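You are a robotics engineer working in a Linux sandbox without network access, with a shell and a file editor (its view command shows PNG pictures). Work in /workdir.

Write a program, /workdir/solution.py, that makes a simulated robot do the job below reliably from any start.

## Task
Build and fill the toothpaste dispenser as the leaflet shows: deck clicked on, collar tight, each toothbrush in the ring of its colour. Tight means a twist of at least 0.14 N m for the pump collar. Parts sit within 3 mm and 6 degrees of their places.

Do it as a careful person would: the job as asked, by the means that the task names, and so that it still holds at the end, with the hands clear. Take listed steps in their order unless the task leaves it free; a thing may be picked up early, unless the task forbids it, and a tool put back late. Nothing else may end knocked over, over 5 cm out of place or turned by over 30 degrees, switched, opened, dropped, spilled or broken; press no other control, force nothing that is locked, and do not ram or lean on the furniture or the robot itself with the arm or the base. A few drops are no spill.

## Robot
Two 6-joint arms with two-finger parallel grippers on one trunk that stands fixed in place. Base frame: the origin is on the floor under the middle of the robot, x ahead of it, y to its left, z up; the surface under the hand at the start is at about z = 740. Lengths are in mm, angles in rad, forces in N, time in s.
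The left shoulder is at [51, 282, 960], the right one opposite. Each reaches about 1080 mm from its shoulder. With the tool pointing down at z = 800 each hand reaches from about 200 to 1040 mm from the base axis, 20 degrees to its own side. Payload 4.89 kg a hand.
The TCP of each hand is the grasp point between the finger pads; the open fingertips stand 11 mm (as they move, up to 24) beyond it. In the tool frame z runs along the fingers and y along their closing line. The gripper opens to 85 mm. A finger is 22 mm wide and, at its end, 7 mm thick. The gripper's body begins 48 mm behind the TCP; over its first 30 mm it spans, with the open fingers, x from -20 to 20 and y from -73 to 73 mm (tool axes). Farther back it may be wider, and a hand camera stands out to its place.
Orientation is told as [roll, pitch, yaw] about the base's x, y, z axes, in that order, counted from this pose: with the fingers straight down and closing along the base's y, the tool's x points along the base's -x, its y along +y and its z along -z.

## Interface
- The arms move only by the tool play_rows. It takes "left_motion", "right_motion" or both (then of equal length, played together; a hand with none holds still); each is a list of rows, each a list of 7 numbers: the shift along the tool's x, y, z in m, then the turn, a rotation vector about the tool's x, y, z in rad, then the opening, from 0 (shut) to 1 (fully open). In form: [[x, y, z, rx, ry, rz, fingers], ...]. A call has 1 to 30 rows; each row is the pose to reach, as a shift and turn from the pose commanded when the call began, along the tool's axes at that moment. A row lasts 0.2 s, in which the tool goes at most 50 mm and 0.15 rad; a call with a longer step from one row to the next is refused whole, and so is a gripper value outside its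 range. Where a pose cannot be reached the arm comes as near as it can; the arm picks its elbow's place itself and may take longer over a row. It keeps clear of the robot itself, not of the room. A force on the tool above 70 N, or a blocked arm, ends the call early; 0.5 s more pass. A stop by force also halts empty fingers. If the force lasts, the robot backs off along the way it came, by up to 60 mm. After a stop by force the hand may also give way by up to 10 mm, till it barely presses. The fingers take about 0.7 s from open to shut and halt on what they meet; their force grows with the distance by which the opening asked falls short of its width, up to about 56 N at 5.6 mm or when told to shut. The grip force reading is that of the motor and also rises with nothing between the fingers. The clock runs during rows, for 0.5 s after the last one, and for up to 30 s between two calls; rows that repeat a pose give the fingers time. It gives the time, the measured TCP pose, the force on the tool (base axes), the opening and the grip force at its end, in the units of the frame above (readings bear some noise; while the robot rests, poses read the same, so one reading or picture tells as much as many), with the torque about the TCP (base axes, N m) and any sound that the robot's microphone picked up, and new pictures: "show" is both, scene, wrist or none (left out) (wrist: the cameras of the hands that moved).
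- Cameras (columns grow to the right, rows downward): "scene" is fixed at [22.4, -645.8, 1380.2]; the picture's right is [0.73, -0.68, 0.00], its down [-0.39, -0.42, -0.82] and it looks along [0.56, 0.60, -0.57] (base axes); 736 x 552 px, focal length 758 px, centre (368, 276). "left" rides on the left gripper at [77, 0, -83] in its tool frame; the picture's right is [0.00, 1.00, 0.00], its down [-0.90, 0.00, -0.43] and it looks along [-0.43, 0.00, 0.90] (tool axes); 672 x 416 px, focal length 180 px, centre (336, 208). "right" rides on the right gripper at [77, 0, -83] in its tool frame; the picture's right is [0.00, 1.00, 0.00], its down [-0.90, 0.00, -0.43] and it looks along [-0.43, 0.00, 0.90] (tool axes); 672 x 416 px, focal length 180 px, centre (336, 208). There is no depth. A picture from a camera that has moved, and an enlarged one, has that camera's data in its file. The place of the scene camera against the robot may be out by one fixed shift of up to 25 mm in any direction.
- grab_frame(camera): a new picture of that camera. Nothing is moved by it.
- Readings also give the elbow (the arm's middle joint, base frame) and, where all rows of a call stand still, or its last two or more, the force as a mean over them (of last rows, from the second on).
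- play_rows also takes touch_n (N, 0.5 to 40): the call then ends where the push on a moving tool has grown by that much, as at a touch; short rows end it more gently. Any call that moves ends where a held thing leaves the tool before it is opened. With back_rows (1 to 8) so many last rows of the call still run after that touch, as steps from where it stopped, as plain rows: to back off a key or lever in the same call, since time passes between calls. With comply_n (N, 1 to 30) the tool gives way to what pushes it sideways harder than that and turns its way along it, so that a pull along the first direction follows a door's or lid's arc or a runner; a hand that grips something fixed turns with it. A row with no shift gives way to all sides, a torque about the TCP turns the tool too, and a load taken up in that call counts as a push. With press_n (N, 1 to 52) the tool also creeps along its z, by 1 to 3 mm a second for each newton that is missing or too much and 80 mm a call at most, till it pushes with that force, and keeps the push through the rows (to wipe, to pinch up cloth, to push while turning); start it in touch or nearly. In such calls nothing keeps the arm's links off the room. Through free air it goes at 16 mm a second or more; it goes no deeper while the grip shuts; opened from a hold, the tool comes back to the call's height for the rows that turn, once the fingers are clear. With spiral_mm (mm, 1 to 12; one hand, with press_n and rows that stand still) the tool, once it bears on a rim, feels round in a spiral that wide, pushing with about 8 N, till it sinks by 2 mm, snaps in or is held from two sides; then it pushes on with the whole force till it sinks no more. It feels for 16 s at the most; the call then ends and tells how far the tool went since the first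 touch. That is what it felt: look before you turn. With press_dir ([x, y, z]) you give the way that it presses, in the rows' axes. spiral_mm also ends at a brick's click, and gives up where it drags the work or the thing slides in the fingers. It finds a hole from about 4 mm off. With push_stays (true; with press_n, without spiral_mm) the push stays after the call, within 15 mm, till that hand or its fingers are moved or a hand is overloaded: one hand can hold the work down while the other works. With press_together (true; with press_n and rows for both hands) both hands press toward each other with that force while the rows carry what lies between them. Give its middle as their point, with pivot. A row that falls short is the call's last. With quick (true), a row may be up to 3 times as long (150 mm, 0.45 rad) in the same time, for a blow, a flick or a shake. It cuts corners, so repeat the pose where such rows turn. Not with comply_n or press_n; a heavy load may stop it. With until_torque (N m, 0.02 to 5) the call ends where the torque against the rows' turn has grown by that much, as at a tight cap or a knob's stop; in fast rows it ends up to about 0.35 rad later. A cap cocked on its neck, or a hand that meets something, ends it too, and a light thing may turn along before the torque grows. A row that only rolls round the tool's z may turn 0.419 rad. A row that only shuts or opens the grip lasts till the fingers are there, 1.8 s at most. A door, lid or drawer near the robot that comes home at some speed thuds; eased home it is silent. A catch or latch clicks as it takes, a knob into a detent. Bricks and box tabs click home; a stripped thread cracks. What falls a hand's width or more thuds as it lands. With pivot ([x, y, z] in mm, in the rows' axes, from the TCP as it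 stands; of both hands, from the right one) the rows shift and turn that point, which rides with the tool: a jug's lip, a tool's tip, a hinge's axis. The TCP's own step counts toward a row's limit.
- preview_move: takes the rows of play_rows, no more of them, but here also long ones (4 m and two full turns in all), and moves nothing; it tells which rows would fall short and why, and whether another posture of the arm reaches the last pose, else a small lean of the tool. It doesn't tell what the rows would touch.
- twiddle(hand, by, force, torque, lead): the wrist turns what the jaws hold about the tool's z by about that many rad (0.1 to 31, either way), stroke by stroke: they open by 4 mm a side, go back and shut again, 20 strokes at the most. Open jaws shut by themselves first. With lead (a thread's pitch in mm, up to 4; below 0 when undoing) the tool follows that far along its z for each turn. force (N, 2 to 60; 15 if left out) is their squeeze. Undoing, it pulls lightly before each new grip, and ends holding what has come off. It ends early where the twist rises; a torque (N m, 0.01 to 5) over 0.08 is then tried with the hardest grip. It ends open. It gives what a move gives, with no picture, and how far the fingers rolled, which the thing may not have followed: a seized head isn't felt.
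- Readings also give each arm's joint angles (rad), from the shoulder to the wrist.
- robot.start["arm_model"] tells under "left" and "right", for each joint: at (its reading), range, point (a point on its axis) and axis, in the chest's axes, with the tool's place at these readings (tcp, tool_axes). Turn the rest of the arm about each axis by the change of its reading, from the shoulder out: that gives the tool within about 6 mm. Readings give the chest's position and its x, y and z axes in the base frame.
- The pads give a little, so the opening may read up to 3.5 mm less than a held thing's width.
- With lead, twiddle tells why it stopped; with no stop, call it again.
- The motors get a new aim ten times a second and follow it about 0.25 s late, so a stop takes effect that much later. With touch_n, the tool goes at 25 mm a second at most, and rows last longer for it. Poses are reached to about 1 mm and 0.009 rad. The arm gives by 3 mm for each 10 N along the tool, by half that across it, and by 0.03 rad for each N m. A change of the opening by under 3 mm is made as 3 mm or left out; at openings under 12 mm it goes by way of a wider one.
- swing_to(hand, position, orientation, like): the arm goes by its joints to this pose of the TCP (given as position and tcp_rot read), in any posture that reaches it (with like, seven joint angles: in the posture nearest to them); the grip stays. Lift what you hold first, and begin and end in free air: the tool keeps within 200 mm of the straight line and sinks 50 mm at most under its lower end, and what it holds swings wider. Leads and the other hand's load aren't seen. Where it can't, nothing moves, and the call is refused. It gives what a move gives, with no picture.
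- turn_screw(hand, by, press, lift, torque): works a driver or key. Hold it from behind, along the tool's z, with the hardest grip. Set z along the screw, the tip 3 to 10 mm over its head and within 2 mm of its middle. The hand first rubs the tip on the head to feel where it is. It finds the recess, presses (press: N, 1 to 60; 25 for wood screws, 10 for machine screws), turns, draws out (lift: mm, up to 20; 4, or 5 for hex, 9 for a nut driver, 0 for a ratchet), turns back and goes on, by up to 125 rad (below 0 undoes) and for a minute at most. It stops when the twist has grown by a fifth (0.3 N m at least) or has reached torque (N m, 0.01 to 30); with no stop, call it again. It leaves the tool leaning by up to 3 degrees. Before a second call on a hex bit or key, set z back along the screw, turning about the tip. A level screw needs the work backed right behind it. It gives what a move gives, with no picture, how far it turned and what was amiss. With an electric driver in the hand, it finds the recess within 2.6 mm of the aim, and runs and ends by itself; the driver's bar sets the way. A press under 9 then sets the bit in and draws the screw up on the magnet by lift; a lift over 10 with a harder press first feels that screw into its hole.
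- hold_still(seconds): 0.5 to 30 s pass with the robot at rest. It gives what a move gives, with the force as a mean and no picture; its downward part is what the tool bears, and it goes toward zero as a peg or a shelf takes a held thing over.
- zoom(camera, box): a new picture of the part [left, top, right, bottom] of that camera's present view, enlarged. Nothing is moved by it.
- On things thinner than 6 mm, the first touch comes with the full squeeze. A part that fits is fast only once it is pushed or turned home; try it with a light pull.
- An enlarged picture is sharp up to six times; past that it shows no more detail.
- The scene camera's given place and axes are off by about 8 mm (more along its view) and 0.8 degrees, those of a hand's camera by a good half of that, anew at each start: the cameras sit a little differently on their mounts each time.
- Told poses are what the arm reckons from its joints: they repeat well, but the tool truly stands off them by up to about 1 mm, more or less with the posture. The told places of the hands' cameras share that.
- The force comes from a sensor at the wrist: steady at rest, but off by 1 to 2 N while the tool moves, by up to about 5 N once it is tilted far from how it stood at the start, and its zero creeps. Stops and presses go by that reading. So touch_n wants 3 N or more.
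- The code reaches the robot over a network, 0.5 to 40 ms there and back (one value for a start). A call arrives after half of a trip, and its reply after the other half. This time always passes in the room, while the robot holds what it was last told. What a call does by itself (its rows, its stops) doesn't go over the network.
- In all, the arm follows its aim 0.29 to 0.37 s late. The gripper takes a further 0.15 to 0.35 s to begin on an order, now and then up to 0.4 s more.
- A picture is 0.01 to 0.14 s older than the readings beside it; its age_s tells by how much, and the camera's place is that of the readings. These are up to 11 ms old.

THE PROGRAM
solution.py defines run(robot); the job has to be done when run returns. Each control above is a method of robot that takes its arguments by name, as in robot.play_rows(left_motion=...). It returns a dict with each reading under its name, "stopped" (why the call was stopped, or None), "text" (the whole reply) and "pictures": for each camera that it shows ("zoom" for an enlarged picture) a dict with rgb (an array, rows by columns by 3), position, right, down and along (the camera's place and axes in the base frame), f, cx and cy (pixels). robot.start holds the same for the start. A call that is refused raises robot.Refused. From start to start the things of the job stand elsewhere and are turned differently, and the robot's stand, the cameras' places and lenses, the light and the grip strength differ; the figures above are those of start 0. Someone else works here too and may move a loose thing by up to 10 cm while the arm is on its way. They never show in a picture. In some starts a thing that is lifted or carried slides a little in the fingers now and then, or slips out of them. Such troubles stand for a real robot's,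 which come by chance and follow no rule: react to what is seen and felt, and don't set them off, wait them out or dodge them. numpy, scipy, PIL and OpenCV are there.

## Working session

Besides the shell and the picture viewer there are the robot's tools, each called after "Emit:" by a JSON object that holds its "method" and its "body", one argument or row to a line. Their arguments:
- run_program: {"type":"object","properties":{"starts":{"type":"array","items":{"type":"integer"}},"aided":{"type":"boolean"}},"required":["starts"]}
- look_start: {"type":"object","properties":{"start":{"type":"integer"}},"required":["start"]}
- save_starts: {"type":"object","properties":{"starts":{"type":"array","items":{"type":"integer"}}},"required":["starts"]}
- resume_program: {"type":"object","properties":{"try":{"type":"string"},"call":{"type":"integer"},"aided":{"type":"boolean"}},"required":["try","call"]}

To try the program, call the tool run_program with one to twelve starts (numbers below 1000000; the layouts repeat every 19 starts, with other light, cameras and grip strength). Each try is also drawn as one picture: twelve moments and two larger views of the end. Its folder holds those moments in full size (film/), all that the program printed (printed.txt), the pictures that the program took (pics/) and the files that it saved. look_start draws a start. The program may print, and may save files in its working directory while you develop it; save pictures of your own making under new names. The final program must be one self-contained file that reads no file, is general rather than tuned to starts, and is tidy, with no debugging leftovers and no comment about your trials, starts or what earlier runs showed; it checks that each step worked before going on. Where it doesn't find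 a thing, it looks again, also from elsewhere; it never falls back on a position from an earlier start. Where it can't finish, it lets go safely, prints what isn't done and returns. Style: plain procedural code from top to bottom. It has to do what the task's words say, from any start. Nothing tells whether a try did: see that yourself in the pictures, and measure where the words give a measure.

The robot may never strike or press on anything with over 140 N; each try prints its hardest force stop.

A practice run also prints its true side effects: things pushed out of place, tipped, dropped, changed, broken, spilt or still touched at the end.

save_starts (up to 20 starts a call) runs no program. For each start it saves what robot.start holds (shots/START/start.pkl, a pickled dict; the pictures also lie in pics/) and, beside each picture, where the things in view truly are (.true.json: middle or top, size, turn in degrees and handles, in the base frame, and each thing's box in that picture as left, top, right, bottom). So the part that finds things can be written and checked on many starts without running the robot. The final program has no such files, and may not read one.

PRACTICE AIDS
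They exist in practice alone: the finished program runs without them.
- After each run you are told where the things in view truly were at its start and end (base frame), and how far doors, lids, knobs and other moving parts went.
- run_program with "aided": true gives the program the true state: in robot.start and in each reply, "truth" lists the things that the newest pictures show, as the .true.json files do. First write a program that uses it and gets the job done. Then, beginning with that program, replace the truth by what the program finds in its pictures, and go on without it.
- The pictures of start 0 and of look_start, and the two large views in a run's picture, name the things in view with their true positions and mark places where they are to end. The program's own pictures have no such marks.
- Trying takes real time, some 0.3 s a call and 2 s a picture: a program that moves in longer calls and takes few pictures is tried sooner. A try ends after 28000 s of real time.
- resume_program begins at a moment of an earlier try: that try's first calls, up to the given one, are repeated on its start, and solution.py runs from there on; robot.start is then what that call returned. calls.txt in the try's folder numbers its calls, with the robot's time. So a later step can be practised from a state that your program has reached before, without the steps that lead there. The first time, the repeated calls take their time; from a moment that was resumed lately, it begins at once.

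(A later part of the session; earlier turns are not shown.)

Emit:
{"method": "run_program", "body": {
  "starts": [0,1,2,3,4,5,6,7,8,9],
  "aided": true
}}

```text
start 0: the program ran to its end; ended at 65 s after 54 calls; force stops 0; side effects: none; picture: runs/009_start0/film.png
truly, at the start (base frame, mm): dispenser case middle [566.0, 4.0, 771.0], turned 87.0 degrees; brush rest middle [395.0, 214.0, 767.0], turned -14.0 degrees; paste pump middle [513.0, 179.0, 781.0], turned -18.0 degrees; push paddle middle [437.0, 380.0, 772.0], turned -57.0 degrees; floss drawer middle [537.0, 261.0, 755.0], turned 65.0 degrees; mint toothpaste middle [682.0, 188.0, 753.0], turned -7.0 degrees; red toothbrush middle [611.0, -359.0, 837.0], turned -116.0 degrees; yellow toothbrush middle [650.0, -278.0, 837.0], turned -116.0 degrees; green toothbrush middle [591.0, -400.0, 837.0], turned -116.0 degrees; blue toothbrush middle [630.0, -319.0, 837.0], turned -116.0 degrees; small beaker middle [392.0, -206.0, 779.0], turned 122.0 degrees; small beaker middle [377.0, -291.0, 779.0], turned 1.0 degrees; soap holder middle [467.0, -319.0, 748.0], turned 86.0 degrees; amber soap middle [509.0, -231.0, 752.0], turned 131.0 degrees; top deck middle [395.0, -3.0, 756.0], turned -88.0 degrees; pump collar middle [756.0, 320.0, 748.0], turned -63.0 degrees
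truly, at the end (base frame, mm): dispenser case middle [566.0, 4.0, 771.0], turned 87.0 degrees; brush rest middle [395.0, 214.0, 767.0], turned -14.0 degrees; paste pump middle [513.0, 179.0, 781.0], turned -18.0 degrees; push paddle middle [437.0, 380.0, 772.0], turned -57.0 degrees; floss drawer middle [537.0, 261.0, 755.0], turned 65.0 degrees; mint toothpaste middle [682.0, 188.0, 753.0], turned -7.0 degrees; red toothbrush middle [611.0, -359.0, 837.0], turned -116.0 degrees; yellow toothbrush middle [650.0, -278.0, 837.0], turned -116.0 degrees; green toothbrush middle [591.0, -400.0, 837.0], turned -116.0 degrees; blue toothbrush middle [630.0, -319.0, 837.0], turned -116.0 degrees; small beaker middle [392.0, -206.0, 779.0], turned 122.0 degrees; small beaker middle [377.0, -291.0, 779.0], turned 1.0 degrees; soap holder middle [467.0, -319.0, 748.0], turned 86.0 degrees; amber soap middle [509.0, -231.0, 752.0], turned 131.0 degrees; top deck middle [395.0, -3.0, 756.0], turned -88.0 degrees; pump collar middle [756.0, 320.0, 748.0], turned -63.0 degrees

start 1: the program ran to its end; ended at 66 s after 54 calls; force stops 0; side effects: none; picture: runs/009_start1/film.png
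truly, at the start (base frame, mm): dispenser case middle [678.0, -99.0, 771.0], turned -87.0 degrees; brush rest middle [657.0, 189.0, 767.0], turned 168.0 degrees; paste pump middle [496.0, 372.0, 781.0], turned 129.0 degrees; push paddle middle [567.0, 349.0, 772.0], turned -91.0 degrees; floss drawer middle [837.0, 244.0, 755.0], turned 159.0 degrees; mint toothpaste middle [496.0, 258.0, 753.0], turned -108.0 degrees; red toothbrush middle [717.0, -418.0, 837.0], turned -76.0 degrees; yellow toothbrush middle [696.0, -331.0, 837.0], turned -76.0 degrees; green toothbrush middle [728.0, -462.0, 837.0], turned -76.0 degrees; blue toothbrush middle [706.0, -375.0, 837.0], turned -76.0 degrees; small beaker middle [484.0, -341.0, 779.0], turned -179.0 degrees; small beaker middle [855.0, -331.0, 779.0], turned -43.0 degrees; soap holder middle [792.0, -183.0, 748.0], turned -86.0 degrees; amber soap middle [486.0, -191.0, 752.0], turned 178.0 degrees; top deck middle [503.0, -13.0, 756.0], turned -85.0 degrees; pump collar middle [636.0, 101.0, 748.0], turned -84.0 degrees
truly, at the end (base frame, mm): dispenser case middle [678.0, -99.0, 771.0], turned -87.0 degrees; brush rest middle [657.0, 189.0, 767.0], turned 168.0 degrees; paste pump middle [496.0, 372.0, 781.0], turned 129.0 degrees; push paddle middle [567.0, 349.0, 772.0], turned -91.0 degrees; floss drawer middle [837.0, 244.0, 755.0], turned 159.0 degrees; mint toothpaste middle [496.0, 258.0, 753.0], turned -108.0 degrees; red toothbrush middle [717.0, -418.0, 837.0], turned -76.0 degrees; yellow toothbrush middle [696.0, -331.0, 837.0], turned -76.0 degrees; green toothbrush middle [728.0, -462.0, 837.0], turned -76.0 degrees; blue toothbrush middle [706.0, -375.0, 837.0], turned -76.0 degrees; small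 beaker middle [484.0, -341.0, 779.0], turned -179.0 degrees; small beaker middle [855.0, -331.0, 779.0], turned -43.0 degrees; soap holder middle [792.0, -183.0, 748.0], turned -86.0 degrees; amber soap middle [486.0, -191.0, 752.0], turned 178.0 degrees; top deck middle [503.0, -13.0, 756.0], turned -85.0 degrees; pump collar middle [636.0, 101.0, 748.0], turned -84.0 degrees

start 2: the program ran to its end; ended at 65 s after 53 calls; force stops 0; side effects: none; picture: runs/009_start2/film.png
truly, at the start (base frame, mm): dispenser case middle [777.0, -165.0, 771.0], turned -97.0 degrees; brush rest middle [984.0, 40.0, 767.0], turned 56.0 degrees; paste pump middle [632.0, 351.0, 781.0], turned 151.0 degrees; push paddle middle [709.0, 263.0, 772.0], turned -99.0 degrees; floss drawer middle [761.0, 18.0, 755.0], turned -93.0 degrees; mint toothpaste middle [651.0, 84.0, 753.0], turned -11.0 degrees; red toothbrush middle [814.0, -427.0, 837.0], turned -72.0 degrees; yellow toothbrush middle [786.0, -342.0, 837.0], turned -72.0 degrees; green toothbrush middle [828.0, -470.0, 837.0], turned -72.0 degrees; blue toothbrush middle [800.0, -385.0, 837.0], turned -72.0 degrees; small beaker middle [850.0, -596.0, 779.0], turned -15.0 degrees; small beaker middle [688.0, -471.0, 779.0], turned 66.0 degrees; soap holder middle [562.0, -434.0, 748.0], turned 17.0 degrees; amber soap middle [659.0, -387.0, 752.0], turned -26.0 degrees; top deck middle [606.0, -143.0, 756.0], turned -93.0 degrees; pump collar middle [554.0, 68.0, 748.0], turned -39.0 degrees
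truly, at the end (base frame, mm): dispenser case middle [777.0, -165.0, 771.0], turned -97.0 degrees; brush rest middle [984.0, 40.0, 767.0], turned 56.0 degrees; paste pump middle [632.0, 351.0, 781.0], turned 151.0 degrees; push paddle middle [709.0, 263.0, 772.0], turned -99.0 degrees; floss drawer middle [761.0, 18.0, 755.0], turned -93.0 degrees; mint toothpaste middle [651.0, 84.0, 753.0], turned -11.0 degrees; red toothbrush middle [814.0, -427.0, 837.0], turned -72.0 degrees; yellow toothbrush middle [786.0, -342.0, 837.0], turned -72.0 degrees; green toothbrush middle [828.0, -470.0, 837.0], turned -72.0 degrees; blue toothbrush middle [800.0, -385.0, 837.0], turned -72.0 degrees; small beaker middle [850.0, -596.0, 779.0], turned -15.0 degrees; small beaker middle [688.0, -471.0, 779.0], turned 66.0 degrees; soap holder middle [562.0, -434.0, 748.0], turned 17.0 degrees; amber soap middle [659.0, -387.0, 752.0], turned -26.0 degrees; top deck middle [606.0, -143.0, 756.0], turned -93.0 degrees; pump collar middle [554.0, 68.0, 748.0], turned -39.0 degrees

start 3: the program ran to its end; ended at 64 s after 53 calls; force stops 0; side effects: none; picture: runs/009_start3/film.png
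truly, at the start (base frame, mm): dispenser case middle [638.0, -153.0, 771.0], turned -103.0 degrees; brush rest middle [605.0, 45.0, 767.0], turned 21.0 degrees; paste pump middle [793.0, 148.0, 781.0], turned -79.0 degrees; push paddle middle [486.0, 281.0, 772.0], turned -112.0 degrees; floss drawer middle [448.0, 94.0, 755.0], turned -105.0 degrees; mint toothpaste middle [753.0, 236.0, 753.0], turned -126.0 degrees; red toothbrush middle [626.0, -488.0, 837.0], turned -88.0 degrees; yellow toothbrush middle [623.0, -398.0, 837.0], turned -88.0 degrees; green toothbrush middle [628.0, -533.0, 837.0], turned -88.0 degrees; blue toothbrush middle [625.0, -443.0, 837.0], turned -88.0 degrees; small beaker middle [424.0, -533.0, 779.0], turned 4.0 degrees; small beaker middle [528.0, -466.0, 779.0], turned 159.0 degrees; soap holder middle [426.0, -402.0, 748.0], turned 148.0 degrees; amber soap middle [490.0, -320.0, 752.0], turned -29.0 degrees; top deck middle [449.0, -107.0, 756.0], turned -88.0 degrees; pump collar middle [583.0, 116.0, 748.0], turned -90.0 degrees
truly, at the end (base frame, mm): dispenser case middle [638.0, -153.0, 771.0], turned -103.0 degrees; brush rest middle [605.0, 45.0, 767.0], turned 21.0 degrees; paste pump middle [793.0, 148.0, 781.0], turned -79.0 degrees; push paddle middle [486.0, 281.0, 772.0], turned -112.0 degrees; floss drawer middle [448.0, 94.0, 755.0], turned -105.0 degrees; mint toothpaste middle [753.0, 236.0, 753.0], turned -126.0 degrees; red toothbrush middle [626.0, -488.0, 837.0], turned -88.0 degrees; yellow toothbrush middle [623.0, -398.0, 837.0], turned -88.0 degrees; green toothbrush middle [628.0, -533.0, 837.0], turned -88.0 degrees; blue toothbrush middle [625.0, -443.0, 837.0], turned -88.0 degrees; small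 beaker middle [424.0, -533.0, 779.0], turned 4.0 degrees; small beaker middle [528.0, -466.0, 779.0], turned 159.0 degrees; soap holder middle [426.0, -402.0, 748.0], turned 148.0 degrees; amber soap middle [490.0, -320.0, 752.0], turned -29.0 degrees; top deck middle [449.0, -107.0, 756.0], turned -88.0 degrees; pump collar middle [583.0, 116.0, 748.0], turned -90.0 degrees

start 4: the program ran to its end; ended at 66 s after 54 calls; force stops 0; side effects: none; picture: runs/009_start4/film.png
truly, at the start (base frame, mm): dispenser case middle [610.0, -28.0, 771.0], turned -93.0 degrees; brush rest middle [445.0, 273.0, 767.0], turned -10.0 degrees; paste pump middle [769.0, -63.0, 781.0], turned -145.0 degrees; push paddle middle [512.0, 413.0, 772.0], turned -111.0 degrees; floss drawer middle [654.0, 176.0, 755.0], turned -137.0 degrees; mint toothpaste middle [529.0, 178.0, 753.0], turned 51.0 degrees; red toothbrush middle [622.0, -356.0, 837.0], turned -111.0 degrees; yellow toothbrush middle [653.0, -272.0, 837.0], turned -111.0 degrees; green toothbrush middle [606.0, -399.0, 837.0], turned -111.0 degrees; blue toothbrush middle [637.0, -314.0, 837.0], turned -111.0 degrees; small beaker middle [522.0, -338.0, 779.0], turned -162.0 degrees; small beaker middle [741.0, -364.0, 779.0], turned 99.0 degrees; soap holder middle [508.0, -243.0, 748.0], turned -13.0 degrees; amber soap middle [449.0, -367.0, 752.0], turned -93.0 degrees; top deck middle [458.0, -26.0, 756.0], turned -90.0 degrees; pump collar middle [689.0, 280.0, 748.0], turned 3.0 degrees
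truly, at the end (base frame, mm): dispenser case middle [610.0, -28.0, 771.0], turned -93.0 degrees; brush rest middle [445.0, 273.0, 767.0], turned -10.0 degrees; paste pump middle [769.0, -63.0, 781.0], turned -145.0 degrees; push paddle middle [512.0, 413.0, 772.0], turned -111.0 degrees; floss drawer middle [654.0, 176.0, 755.0], turned -137.0 degrees; mint toothpaste middle [529.0, 178.0, 753.0], turned 51.0 degrees; red toothbrush middle [622.0, -356.0, 837.0], turned -111.0 degrees; yellow toothbrush middle [653.0, -272.0, 837.0], turned -111.0 degrees; green toothbrush middle [606.0, -399.0, 837.0], turned -111.0 degrees; blue toothbrush middle [637.0, -314.0, 837.0], turned -111.0 degrees; small beaker middle [522.0, -338.0, 779.0], turned -162.0 degrees; small beaker middle [741.0, -364.0, 779.0], turned 99.0 degrees; soap holder middle [508.0, -243.0, 748.0], turned -13.0 degrees; amber soap middle [449.0, -367.0, 752.0], turned -93.0 degrees; top deck middle [458.0, -26.0, 756.0], turned -90.0 degrees; pump collar middle [689.0, 280.0, 748.0], turned 3.0 degrees

start 5: the program ran to its end; ended at 63 s after 53 calls; force stops 0; side effects: none; picture: runs/009_start5/film.png
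truly, at the start (base frame, mm): dispenser case middle [593.0, 14.0, 771.0], turned -86.0 degrees; brush rest middle [750.0, 310.0, 767.0], turned -81.0 degrees; paste pump middle [620.0, 282.0, 781.0], turned 77.0 degrees; push paddle middle [452.0, 372.0, 772.0], turned -94.0 degrees; floss drawer middle [469.0, 258.0, 755.0], turned -141.0 degrees; mint toothpaste middle [707.0, 111.0, 753.0], turned -179.0 degrees; red toothbrush middle [690.0, -352.0, 837.0], turned -61.0 degrees; yellow toothbrush middle [647.0, -273.0, 837.0], turned -61.0 degrees; green toothbrush middle [712.0, -391.0, 837.0], turned -61.0 degrees; blue toothbrush middle [669.0, -312.0, 837.0], turned -61.0 degrees; small beaker middle [546.0, -195.0, 779.0], turned 30.0 degrees; small beaker middle [414.0, -111.0, 779.0], turned 104.0 degrees; soap holder middle [493.0, -296.0, 748.0], turned -1.0 degrees; amber soap middle [430.0, -362.0, 752.0], turned 7.0 degrees; top deck middle [430.0, 65.0, 756.0], turned -88.0 degrees; pump collar middle [639.0, 429.0, 748.0], turned -162.0 degrees
truly, at the end (base frame, mm): dispenser case middle [593.0, 14.0, 771.0], turned -86.0 degrees; brush rest middle [750.0, 310.0, 767.0], turned -81.0 degrees; paste pump middle [620.0, 282.0, 781.0], turned 77.0 degrees; push paddle middle [452.0, 372.0, 772.0], turned -94.0 degrees; floss drawer middle [469.0, 258.0, 755.0], turned -141.0 degrees; mint toothpaste middle [707.0, 111.0, 753.0], turned -179.0 degrees; red toothbrush middle [690.0, -352.0, 837.0], turned -61.0 degrees; yellow toothbrush middle [647.0, -273.0, 837.0], turned -61.0 degrees; green toothbrush middle [712.0, -391.0, 837.0], turned -61.0 degrees; blue toothbrush middle [669.0, -312.0, 837.0], turned -61.0 degrees; small beaker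 middle [546.0, -195.0, 779.0], turned 30.0 degrees; small beaker middle [414.0, -111.0, 779.0], turned 104.0 degrees; soap holder middle [493.0, -296.0, 748.0], turned -1.0 degrees; amber soap middle [430.0, -362.0, 752.0], turned 7.0 degrees; top deck middle [430.0, 65.0, 756.0], turned -88.0 degrees; pump collar middle [639.0, 429.0, 748.0], turned -162.0 degrees

start 6: the program ran to its end; ended at 66 s after 53 calls; force stops 0; side effects: none; picture: runs/009_start6/film.png
truly, at the start (base frame, mm): dispenser case middle [742.0, -39.0, 771.0], turned -106.0 degrees; brush rest middle [857.0, 193.0, 767.0], turned 150.0 degrees; paste pump middle [687.0, 132.0, 781.0], turned 6.0 degrees; push paddle middle [637.0, 381.0, 772.0], turned -101.0 degrees; floss drawer middle [578.0, 148.0, 755.0], turned 4.0 degrees; mint toothpaste middle [546.0, 442.0, 753.0], turned 148.0 degrees; red toothbrush middle [802.0, -403.0, 837.0], turned -95.0 degrees; yellow toothbrush middle [809.0, -313.0, 837.0], turned -95.0 degrees; green toothbrush middle [798.0, -448.0, 837.0], turned -95.0 degrees; blue toothbrush middle [805.0, -358.0, 837.0], turned -95.0 degrees; small beaker middle [712.0, -250.0, 779.0], turned -169.0 degrees; small beaker middle [701.0, -402.0, 779.0], turned -158.0 degrees; soap holder middle [604.0, -314.0, 748.0], turned 52.0 degrees; amber soap middle [502.0, -309.0, 752.0], turned -106.0 degrees; top deck middle [547.0, -94.0, 756.0], turned -90.0 degrees; pump collar middle [742.0, 264.0, 748.0], turned -147.0 degrees
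truly, at the end (base frame, mm): dispenser case middle [742.0, -39.0, 771.0], turned -106.0 degrees; brush rest middle [857.0, 193.0, 767.0], turned 150.0 degrees; paste pump middle [687.0, 132.0, 781.0], turned 6.0 degrees; push paddle middle [637.0, 381.0, 772.0], turned -101.0 degrees; floss drawer middle [578.0, 148.0, 755.0], turned 4.0 degrees; mint toothpaste middle [546.0, 442.0, 753.0], turned 148.0 degrees; red toothbrush middle [802.0, -403.0, 837.0], turned -95.0 degrees; yellow toothbrush middle [809.0, -313.0, 837.0], turned -95.0 degrees; green toothbrush middle [798.0, -448.0, 837.0], turned -95.0 degrees; blue toothbrush middle [805.0, -358.0, 837.0], turned -95.0 degrees; small beaker middle [712.0, -250.0, 779.0], turned -169.0 degrees; small beaker middle [701.0, -402.0, 779.0], turned -158.0 degrees; soap holder middle [604.0, -314.0, 748.0], turned 52.0 degrees; amber soap middle [502.0, -309.0, 752.0], turned -106.0 degrees; top deck middle [547.0, -94.0, 756.0], turned -90.0 degrees; pump collar middle [742.0, 264.0, 748.0], turned -147.0 degrees

start 7: the program ran to its end; ended at 64 s after 53 calls; force stops 0; side effects: none; picture: runs/009_start7/film.png
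truly, at the start (base frame, mm): dispenser case middle [757.0, 11.0, 771.0], turned -112.0 degrees; brush rest middle [811.0, 406.0, 767.0], turned 144.0 degrees; paste pump middle [615.0, 252.0, 781.0], turned 48.0 degrees; push paddle middle [610.0, 425.0, 772.0], turned -90.0 degrees; floss drawer middle [512.0, 249.0, 755.0], turned -26.0 degrees; mint toothpaste middle [521.0, 490.0, 753.0], turned 172.0 degrees; red toothbrush middle [779.0, -265.0, 837.0], turned -81.0 degrees; yellow toothbrush middle [764.0, -176.0, 837.0], turned -81.0 degrees; green toothbrush middle [786.0, -309.0, 837.0], turned -81.0 degrees; blue toothbrush middle [772.0, -220.0, 837.0], turned -81.0 degrees; small beaker middle [917.0, -400.0, 779.0], turned 161.0 degrees; small beaker middle [920.0, -275.0, 779.0], turned 178.0 degrees; soap holder middle [563.0, -368.0, 748.0], turned -90.0 degrees; amber soap middle [569.0, -261.0, 752.0], turned -168.0 degrees; top deck middle [556.0, 39.0, 756.0], turned -87.0 degrees; pump collar middle [817.0, 231.0, 748.0], turned 152.0 degrees
truly, at the end (base frame, mm): dispenser case middle [757.0, 11.0, 771.0], turned -112.0 degrees; brush rest middle [811.0, 406.0, 767.0], turned 144.0 degrees; paste pump middle [615.0, 252.0, 781.0], turned 48.0 degrees; push paddle middle [610.0, 425.0, 772.0], turned -90.0 degrees; floss drawer middle [512.0, 249.0, 755.0], turned -26.0 degrees; mint toothpaste middle [521.0, 490.0, 753.0], turned 172.0 degrees; red toothbrush middle [779.0, -265.0, 837.0], turned -81.0 degrees; yellow toothbrush middle [764.0, -176.0, 837.0], turned -81.0 degrees; green toothbrush middle [786.0, -309.0, 837.0], turned -81.0 degrees; blue toothbrush middle [772.0, -220.0, 837.0], turned -81.0 degrees; small beaker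 middle [917.0, -400.0, 779.0], turned 161.0 degrees; small beaker middle [920.0, -275.0, 779.0], turned 178.0 degrees; soap holder middle [563.0, -368.0, 748.0], turned -90.0 degrees; amber soap middle [569.0, -261.0, 752.0], turned -168.0 degrees; top deck middle [556.0, 39.0, 756.0], turned -87.0 degrees; pump collar middle [817.0, 231.0, 748.0], turned 152.0 degrees

start 8: the program ran to its end; ended at 65 s after 53 calls; force stops 0; side effects: none; picture: runs/009_start8/film.png
truly, at the start (base frame, mm): dispenser case middle [625.0, -144.0, 771.0], turned -81.0 degrees; brush rest middle [660.0, 134.0, 767.0], turned -170.0 degrees; paste pump middle [636.0, 62.0, 781.0], turned -10.0 degrees; push paddle middle [490.0, 264.0, 772.0], turned -91.0 degrees; floss drawer middle [713.0, 257.0, 755.0], turned 68.0 degrees; mint toothpaste middle [460.0, 156.0, 753.0], turned -79.0 degrees; red toothbrush middle [721.0, -415.0, 837.0], turned -94.0 degrees; yellow toothbrush middle [728.0, -325.0, 837.0], turned -94.0 degrees; green toothbrush middle [718.0, -460.0, 837.0], turned -94.0 degrees; blue toothbrush middle [724.0, -370.0, 837.0], turned -94.0 degrees; small beaker middle [444.0, -368.0, 779.0], turned 41.0 degrees; small beaker middle [699.0, -605.0, 779.0], turned -12.0 degrees; soap holder middle [594.0, -440.0, 748.0], turned 107.0 degrees; amber soap middle [502.0, -538.0, 752.0], turned -28.0 degrees; top deck middle [449.0, -80.0, 756.0], turned -93.0 degrees; pump collar middle [410.0, 318.0, 748.0], turned -141.0 degrees
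truly, at the end (base frame, mm): dispenser case middle [625.0, -144.0, 771.0], turned -81.0 degrees; brush rest middle [660.0, 134.0, 767.0], turned -170.0 degrees; paste pump middle [636.0, 62.0, 781.0], turned -10.0 degrees; push paddle middle [490.0, 264.0, 772.0], turned -91.0 degrees; floss drawer middle [713.0, 257.0, 755.0], turned 68.0 degrees; mint toothpaste middle [460.0, 156.0, 753.0], turned -79.0 degrees; red toothbrush middle [721.0, -415.0, 837.0], turned -94.0 degrees; yellow toothbrush middle [728.0, -325.0, 837.0], turned -94.0 degrees; green toothbrush middle [718.0, -460.0, 837.0], turned -94.0 degrees; blue toothbrush middle [724.0, -370.0, 837.0], turned -94.0 degrees; small beaker middle [444.0, -368.0, 779.0], turned 41.0 degrees; small beaker middle [699.0, -605.0, 779.0], turned -12.0 degrees; soap holder middle [594.0, -440.0, 748.0], turned 107.0 degrees; amber soap middle [502.0, -538.0, 752.0], turned -28.0 degrees; top deck middle [449.0, -80.0, 756.0], turned -93.0 degrees; pump collar middle [410.0, 318.0, 748.0], turned -141.0 degrees

start 9: the program ran to its end; ended at 66 s after 53 calls; force stops 0; side effects: none; picture: runs/009_start9/film.png
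truly, at the start (base frame, mm): dispenser case middle [773.0, -212.0, 771.0], turned 79.0 degrees; brush rest middle [898.0, -21.0, 767.0], turned 85.0 degrees; paste pump middle [906.0, 262.0, 781.0], turned 28.0 degrees; push paddle middle [566.0, 259.0, 772.0], turned -107.0 degrees; floss drawer middle [703.0, 103.0, 755.0], turned -58.0 degrees; mint toothpaste middle [872.0, 111.0, 753.0], turned 96.0 degrees; red toothbrush middle [872.0, -488.0, 837.0], turned -86.0 degrees; yellow toothbrush middle [866.0, -399.0, 837.0], turned -86.0 degrees; green toothbrush middle [875.0, -533.0, 837.0], turned -86.0 degrees; blue toothbrush middle [869.0, -444.0, 837.0], turned -86.0 degrees; small beaker middle [802.0, -614.0, 779.0], turned 150.0 degrees; small beaker middle [712.0, -503.0, 779.0], turned 12.0 degrees; soap holder middle [571.0, -468.0, 748.0], turned -34.0 degrees; amber soap middle [676.0, -573.0, 752.0], turned 176.0 degrees; top deck middle [601.0, -192.0, 756.0], turned -90.0 degrees; pump collar middle [668.0, -23.0, 748.0], turned -97.0 degrees
truly, at the end (base frame, mm): dispenser case middle [773.0, -212.0, 771.0], turned 79.0 degrees; brush rest middle [898.0, -21.0, 767.0], turned 85.0 degrees; paste pump middle [906.0, 262.0, 781.0], turned 28.0 degrees; push paddle middle [566.0, 259.0, 772.0], turned -107.0 degrees; floss drawer middle [703.0, 103.0, 755.0], turned -58.0 degrees; mint toothpaste middle [872.0, 111.0, 753.0], turned 96.0 degrees; red toothbrush middle [872.0, -488.0, 837.0], turned -86.0 degrees; yellow toothbrush middle [866.0, -399.0, 837.0], turned -86.0 degrees; green toothbrush middle [875.0, -533.0, 837.0], turned -86.0 degrees; blue toothbrush middle [869.0, -444.0, 837.0], turned -86.0 degrees; small beaker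 middle [802.0, -614.0, 779.0], turned 150.0 degrees; small beaker middle [712.0, -503.0, 779.0], turned 12.0 degrees; soap holder middle [571.0, -468.0, 748.0], turned -34.0 degrees; amber soap middle [676.0, -573.0, 752.0], turned 176.0 degrees; top deck middle [601.0, -192.0, 756.0], turned -90.0 degrees; pump collar middle [668.0, -23.0, 748.0], turned -97.0 degrees
```

```bash
df -h /workdir | tail -1; du -sh /workdir/runs
```

```text
/dev/vda        252G  2.0G   80G   3% /
501M	/workdir/runs
```

```bash
cd /workdir && ls -la . src dev tmp runs | head -120 && cat src/00_head.py src/10_shapes.py
```

```text
.:
total 40
drwxr-xr-x  9 agent agent 4096 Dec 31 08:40 .
drwxr-xr-x 22 root  root  4096 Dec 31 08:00 ..
drwxr-xr-x  3 agent agent 4096 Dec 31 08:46 dev
drwxr-xr-x  2 agent agent 4096 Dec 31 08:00 pics
drwxr-xr-x 18 agent agent 4096 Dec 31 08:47 runs
drwxr-xr-x 29 agent agent 4096 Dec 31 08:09 shots
-rw-r--r--  1 agent agent 1952 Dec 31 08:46 solution.py
drwxr-xr-x  2 agent agent 4096 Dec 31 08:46 src
drwxr-xr-x  3 agent agent 4096 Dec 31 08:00 start0
drwxr-xr-x  2 agent agent 4096 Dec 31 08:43 tmp

dev:
total 52
drwxr-xr-x 3 agent agent 4096 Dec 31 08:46 .
drwxr-xr-x 9 agent agent 4096 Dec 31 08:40 ..
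drwxr-xr-x 2 agent agent 4096 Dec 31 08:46 __pycache__
-rw-r--r-- 1 agent agent 2119 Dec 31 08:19 cal0.py
-rw-r--r-- 1 agent agent  293 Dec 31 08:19 cal006.pkl
-rw-r--r-- 1 agent agent  309 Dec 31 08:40 cal006b.pkl
-rw-r--r-- 1 agent agent  293 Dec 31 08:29 cal007.pkl
-rw-r--r-- 1 agent agent  309 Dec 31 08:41 cal007b.pkl
-rw-r--r-- 1 agent agent 2567 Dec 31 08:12 lib0.py
-rw-r--r-- 1 agent agent  486 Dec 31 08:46 lib1.py
-rw-r--r-- 1 agent agent 6416 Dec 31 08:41 pm.py
-rw-r--r-- 1 agent agent  928 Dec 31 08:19 rect.py

runs:
total 72
drwxr-xr-x 18 agent agent 4096 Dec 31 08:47 .
drwxr-xr-x  9 agent agent 4096 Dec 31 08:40 ..
drwxr-xr-x  3 agent agent 4096 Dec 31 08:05 002_start1
drwxr-xr-x  4 agent agent 4096 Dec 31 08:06 003_start1
drwxr-xr-x  4 agent agent 4096 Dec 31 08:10 005_start1
drwxr-xr-x  4 agent agent 4096 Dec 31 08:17 006_start1
drwxr-xr-x  4 agent agent 4096 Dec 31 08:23 007_start7
drwxr-xr-x  4 agent agent 4096 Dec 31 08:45 008_start20
drwxr-xr-x  4 agent agent 4096 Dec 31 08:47 009_start0
drwxr-xr-x  4 agent agent 4096 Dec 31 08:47 009_start1
drwxr-xr-x  4 agent agent 4096 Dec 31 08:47 009_start2
drwxr-xr-x  4 agent agent 4096 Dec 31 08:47 009_start3
drwxr-xr-x  4 agent agent 4096 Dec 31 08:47 009_start4
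drwxr-xr-x  4 agent agent 4096 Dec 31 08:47 009_start5
drwxr-xr-x  4 agent agent 4096 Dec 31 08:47 009_start6
drwxr-xr-x  4 agent agent 4096 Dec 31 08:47 009_start7
drwxr-xr-x  4 agent agent 4096 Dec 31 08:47 009_start8
drwxr-xr-x  4 agent agent 4096 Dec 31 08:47 009_start9

src:
total 28
drwxr-xr-x 2 agent agent 4096 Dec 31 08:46 .
drwxr-xr-x 9 agent agent 4096 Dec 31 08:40 ..
-rw-r--r-- 1 agent agent 1920 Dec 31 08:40 00_head.py
-rw-r--r-- 1 agent agent 3963 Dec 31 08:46 10_shapes.py
-rw-r--r-- 1 agent agent 3851 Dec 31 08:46 20_parts.py
-rw-r--r-- 1 agent agent 4802 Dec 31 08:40 30_edges.py

tmp:
total 19868
drwxr-xr-x 2 agent agent    4096 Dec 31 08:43 .
drwxr-xr-x 9 agent agent    4096 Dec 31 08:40 ..
-rw-r--r-- 1 agent agent    2105 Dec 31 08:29 cal7.py
-rw-r--r-- 1 agent agent     750 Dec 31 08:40 f1.py
-rw-r--r-- 1 agent agent    2344 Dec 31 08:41 f2.py
-rw-r--r-- 1 agent agent    1033 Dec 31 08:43 f3.py
-rw-r--r-- 1 agent agent 4596054 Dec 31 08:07 leaf.png
-rw-r--r-- 1 agent agent 3663138 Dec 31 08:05 m0.png
-rw-r--r-- 1 agent agent 3764858 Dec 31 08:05 m1.png
-rw-r--r-- 1 agent agent 3413145 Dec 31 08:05 m2.png
-rw-r--r-- 1 agent agent  606341 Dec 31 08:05 m3.png
-rw-r--r-- 1 agent agent     741 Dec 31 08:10 mont.py
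-rw-r--r-- 1 agent agent  748277 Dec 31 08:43 o.png
-rw-r--r-- 1 agent agent 3485984 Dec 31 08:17 o1.png
-rw-r--r-- 1 agent agent     476 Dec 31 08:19 r1.py
-rw-r--r-- 1 agent agent     581 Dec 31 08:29 r2.py
-rw-r--r-- 1 agent agent     375 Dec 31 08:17 sh.py
-rw-r--r-- 1 agent agent     710 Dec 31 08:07 tab.py
"""Builds and fills the toothpaste dispenser with two arms and their wrist cameras.

Lengths are in mm. A pose is a 4 x 4 matrix in the base frame. A part's own frame has its
origin in the middle of its foot, z up and y toward the back, as it sits in the dispenser.
"""
import itertools

import cv2
import numpy as np
from scipy.optimize import least_squares
from scipy.spatial.transform import Rotation

TABLE = 740.0
HANDS = ("left", "right")
SIDE = {"left": 1, "right": -1}
OTHER = {"left": "right", "right": "left"}
UP = np.array([0.0, 0.0, 1.0])


# ---------------------------------------------------------------- poses

def shift(x=0.0, y=0.0, z=0.0):
    pose = np.eye(4)
    pose[:3, 3] = x, y, z
    return pose


def turn(axis, degrees):
    i, j = {"x": (1, 2), "y": (2, 0), "z": (0, 1)}[axis]
    c, s = np.cos(np.radians(degrees)), np.sin(np.radians(degrees))
    pose = np.eye(4)
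    pose[i, i], pose[i, j], pose[j, i], pose[j, j] = c, -s, s, c
    return pose


def inverse(pose):
    back = np.eye(4)
    back[:3, :3] = pose[:3, :3].T
    back[:3, 3] = -pose[:3, 3] @ pose[:3, :3]
    return back


def apply(pose, points):
    return np.asarray(points, float) @ pose[:3, :3].T + pose[:3, 3]


def nudged(pose, step, pivot):
    """The pose shifted by step[:3] and turned by the rotation vector step[3:] about pivot."""
    motion = np.eye(4)
    motion[:3, :3] = Rotation.from_rotvec(step[3:6]).as_matrix()
    motion[:3, 3] = pivot + step[:3] - motion[:3, :3] @ pivot
    return motion @ pose


def rotation_vector(pose):
    return Rotation.from_matrix(pose[:3, :3]).as_rotvec()


def heading(pose):
    return np.degrees(np.arctan2(pose[1, 0], pose[0, 0]))


def angle_between(a, b):
    return np.degrees(np.arctan2(np.linalg.norm(np.cross(a, b)), np.dot(a, b)))


def unit(vectors):
    return vectors / np.maximum(np.linalg.norm(vectors, axis=-1, keepdims=True), 1e-12)


DOWN = turn("y", 180)


# ---------------------------------------------------------------- shapes

def capped(rings):
    """Closes a stack of outlines at both ends."""
    rings = np.array(rings, float)
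    ends = [np.broadcast_to(ring.mean(0), ring.shape) for ring in (rings[0], rings[-1])]
    return np.array([ends[0], *rings, ends[1]])


def box(x0, x1, y0, y1, z0, z1):
    return capped([[(x1, y1, z), (x0, y1, z), (x0, y0, z), (x1, y0, z)] for z in (z0, z1)])


def prism(half_x, half_y, radius, profile, x=0.0, y=0.0):
    """A rectangle with round corners, swept along a profile of (inset, height) pairs."""
    angles = np.radians(np.arange(4)[:, None] * 90 + np.linspace(0, 90, 4)).ravel()
    sign_x, sign_y = np.repeat([1, -1, -1, 1], 4), np.repeat([1, 1, -1, -1], 4)
    rings = []
    for inset, z in profile:
        r = max(radius - inset, 0.05)
        rings.append(np.c_[x + sign_x * (half_x - inset - r) + r * np.cos(angles),
                           y + sign_y * (half_y - inset - r) + r * np.sin(angles),
                           np.full(len(angles), z)])
    return capped(rings)


def lathe(profile, x=0.0, y=0.0, corners=32):
    """A round body from (radius, height) pairs, or an oval one from (x, y radius, height)."""
    angles = np.arange(corners) * 2 * np.pi / corners
    return capped([np.c_[x + level[0] * np.cos(angles), y + level[-2] * np.sin(angles),
                         np.full(corners, level[-1])] for level in profile])


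def filleted(z0, z1, radius):
    """The profile of a slab with rounded edges."""
    arc = [(radius * (1 - np.sin(a)), radius * (1 - np.cos(a))) for a in np.radians([0, 30, 60, 90])]
    return [(inset, z0 + rise) for inset, rise in arc] + [(inset, z1 - rise) for inset, rise in arc[::-1]]


def mesh(solids):
    """Edges and triangles of a list of (colour, solid) pairs."""
    edges, faces, normals, colours = [], [], [], []
    for colour, rings in solids:
        ahead = np.roll(rings, -1, axis=1)
        normal = unit(np.cross(ahead[1:] - rings[:-1], rings[1:] - ahead[:-1]))
        for edge in ((rings[1:-1], ahead[1:-1], normal[:-1], normal[1:]),
                     (rings[1:-2], rings[2:-1], np.roll(normal, 1, axis=1)[1:-1], normal[1:-1])):
            edges.append(np.stack(edge, axis=2).reshape(-1, 4, 3))
        for face in ((rings[:-1], ahead[:-1], ahead[1:]), (rings[:-1], ahead[1:], rings[1:])):
            faces.append(np.stack(face, axis=2).reshape(-1, 3, 3))
            normals.append(normal.reshape(-1, 3))
            colours += [colour] * len(normals[-1])
    edges, faces = np.concatenate(edges), np.concatenate(faces)
    areas = np.linalg.norm(np.cross(faces[:, 1] - faces[:, 0], faces[:, 2] - faces[:, 0]), axis=1) / 2
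    bend = (np.cross(edges[:, 2], edges[:, 3]) * unit(edges[:, 1] - edges[:, 0])).sum(1)
    level = np.abs(edges[:, 1, 2] - edges[:, 0, 2]) < 1e-9
    real = areas > 1e-6
    low, high = faces.min((0, 1)), faces.max((0, 1))
    return {"edges": edges, "sharp": np.where(level, -bend, bend) > 0.85,
            "faces": faces[real], "normals": np.concatenate(normals)[real], "areas": areas[real],
            "colours": np.array(colours)[real], "middle": (low + high) / 2,
            "corners": np.array(list(itertools.product(*zip(low, high))))}


def part(*solids):
    """A mesh, with dots spread over its surface and a rounded bounding box for each solid."""
    model = mesh(solids)
    random = np.random.default_rng(0)
    chosen = random.choice(len(model["areas"]), 900, p=model["areas"] / model["areas"].sum())
    weights = random.dirichlet((1, 1, 1), len(chosen))
    model["dots"] = (model["faces"][chosen] * weights[:, :, None]).sum(1)
    model["dot_faces"] = chosen
    hulls = []
    for _, rings in solids:
        low, high = rings.min((0, 1)), rings.max((0, 1))
        half = (high - low) / 2
        hulls.append([*(low + half), *half, half[:2].min() if rings.shape[1] > 16 else 0])
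    model["hulls"] = np.array(hulls)
    return model
```

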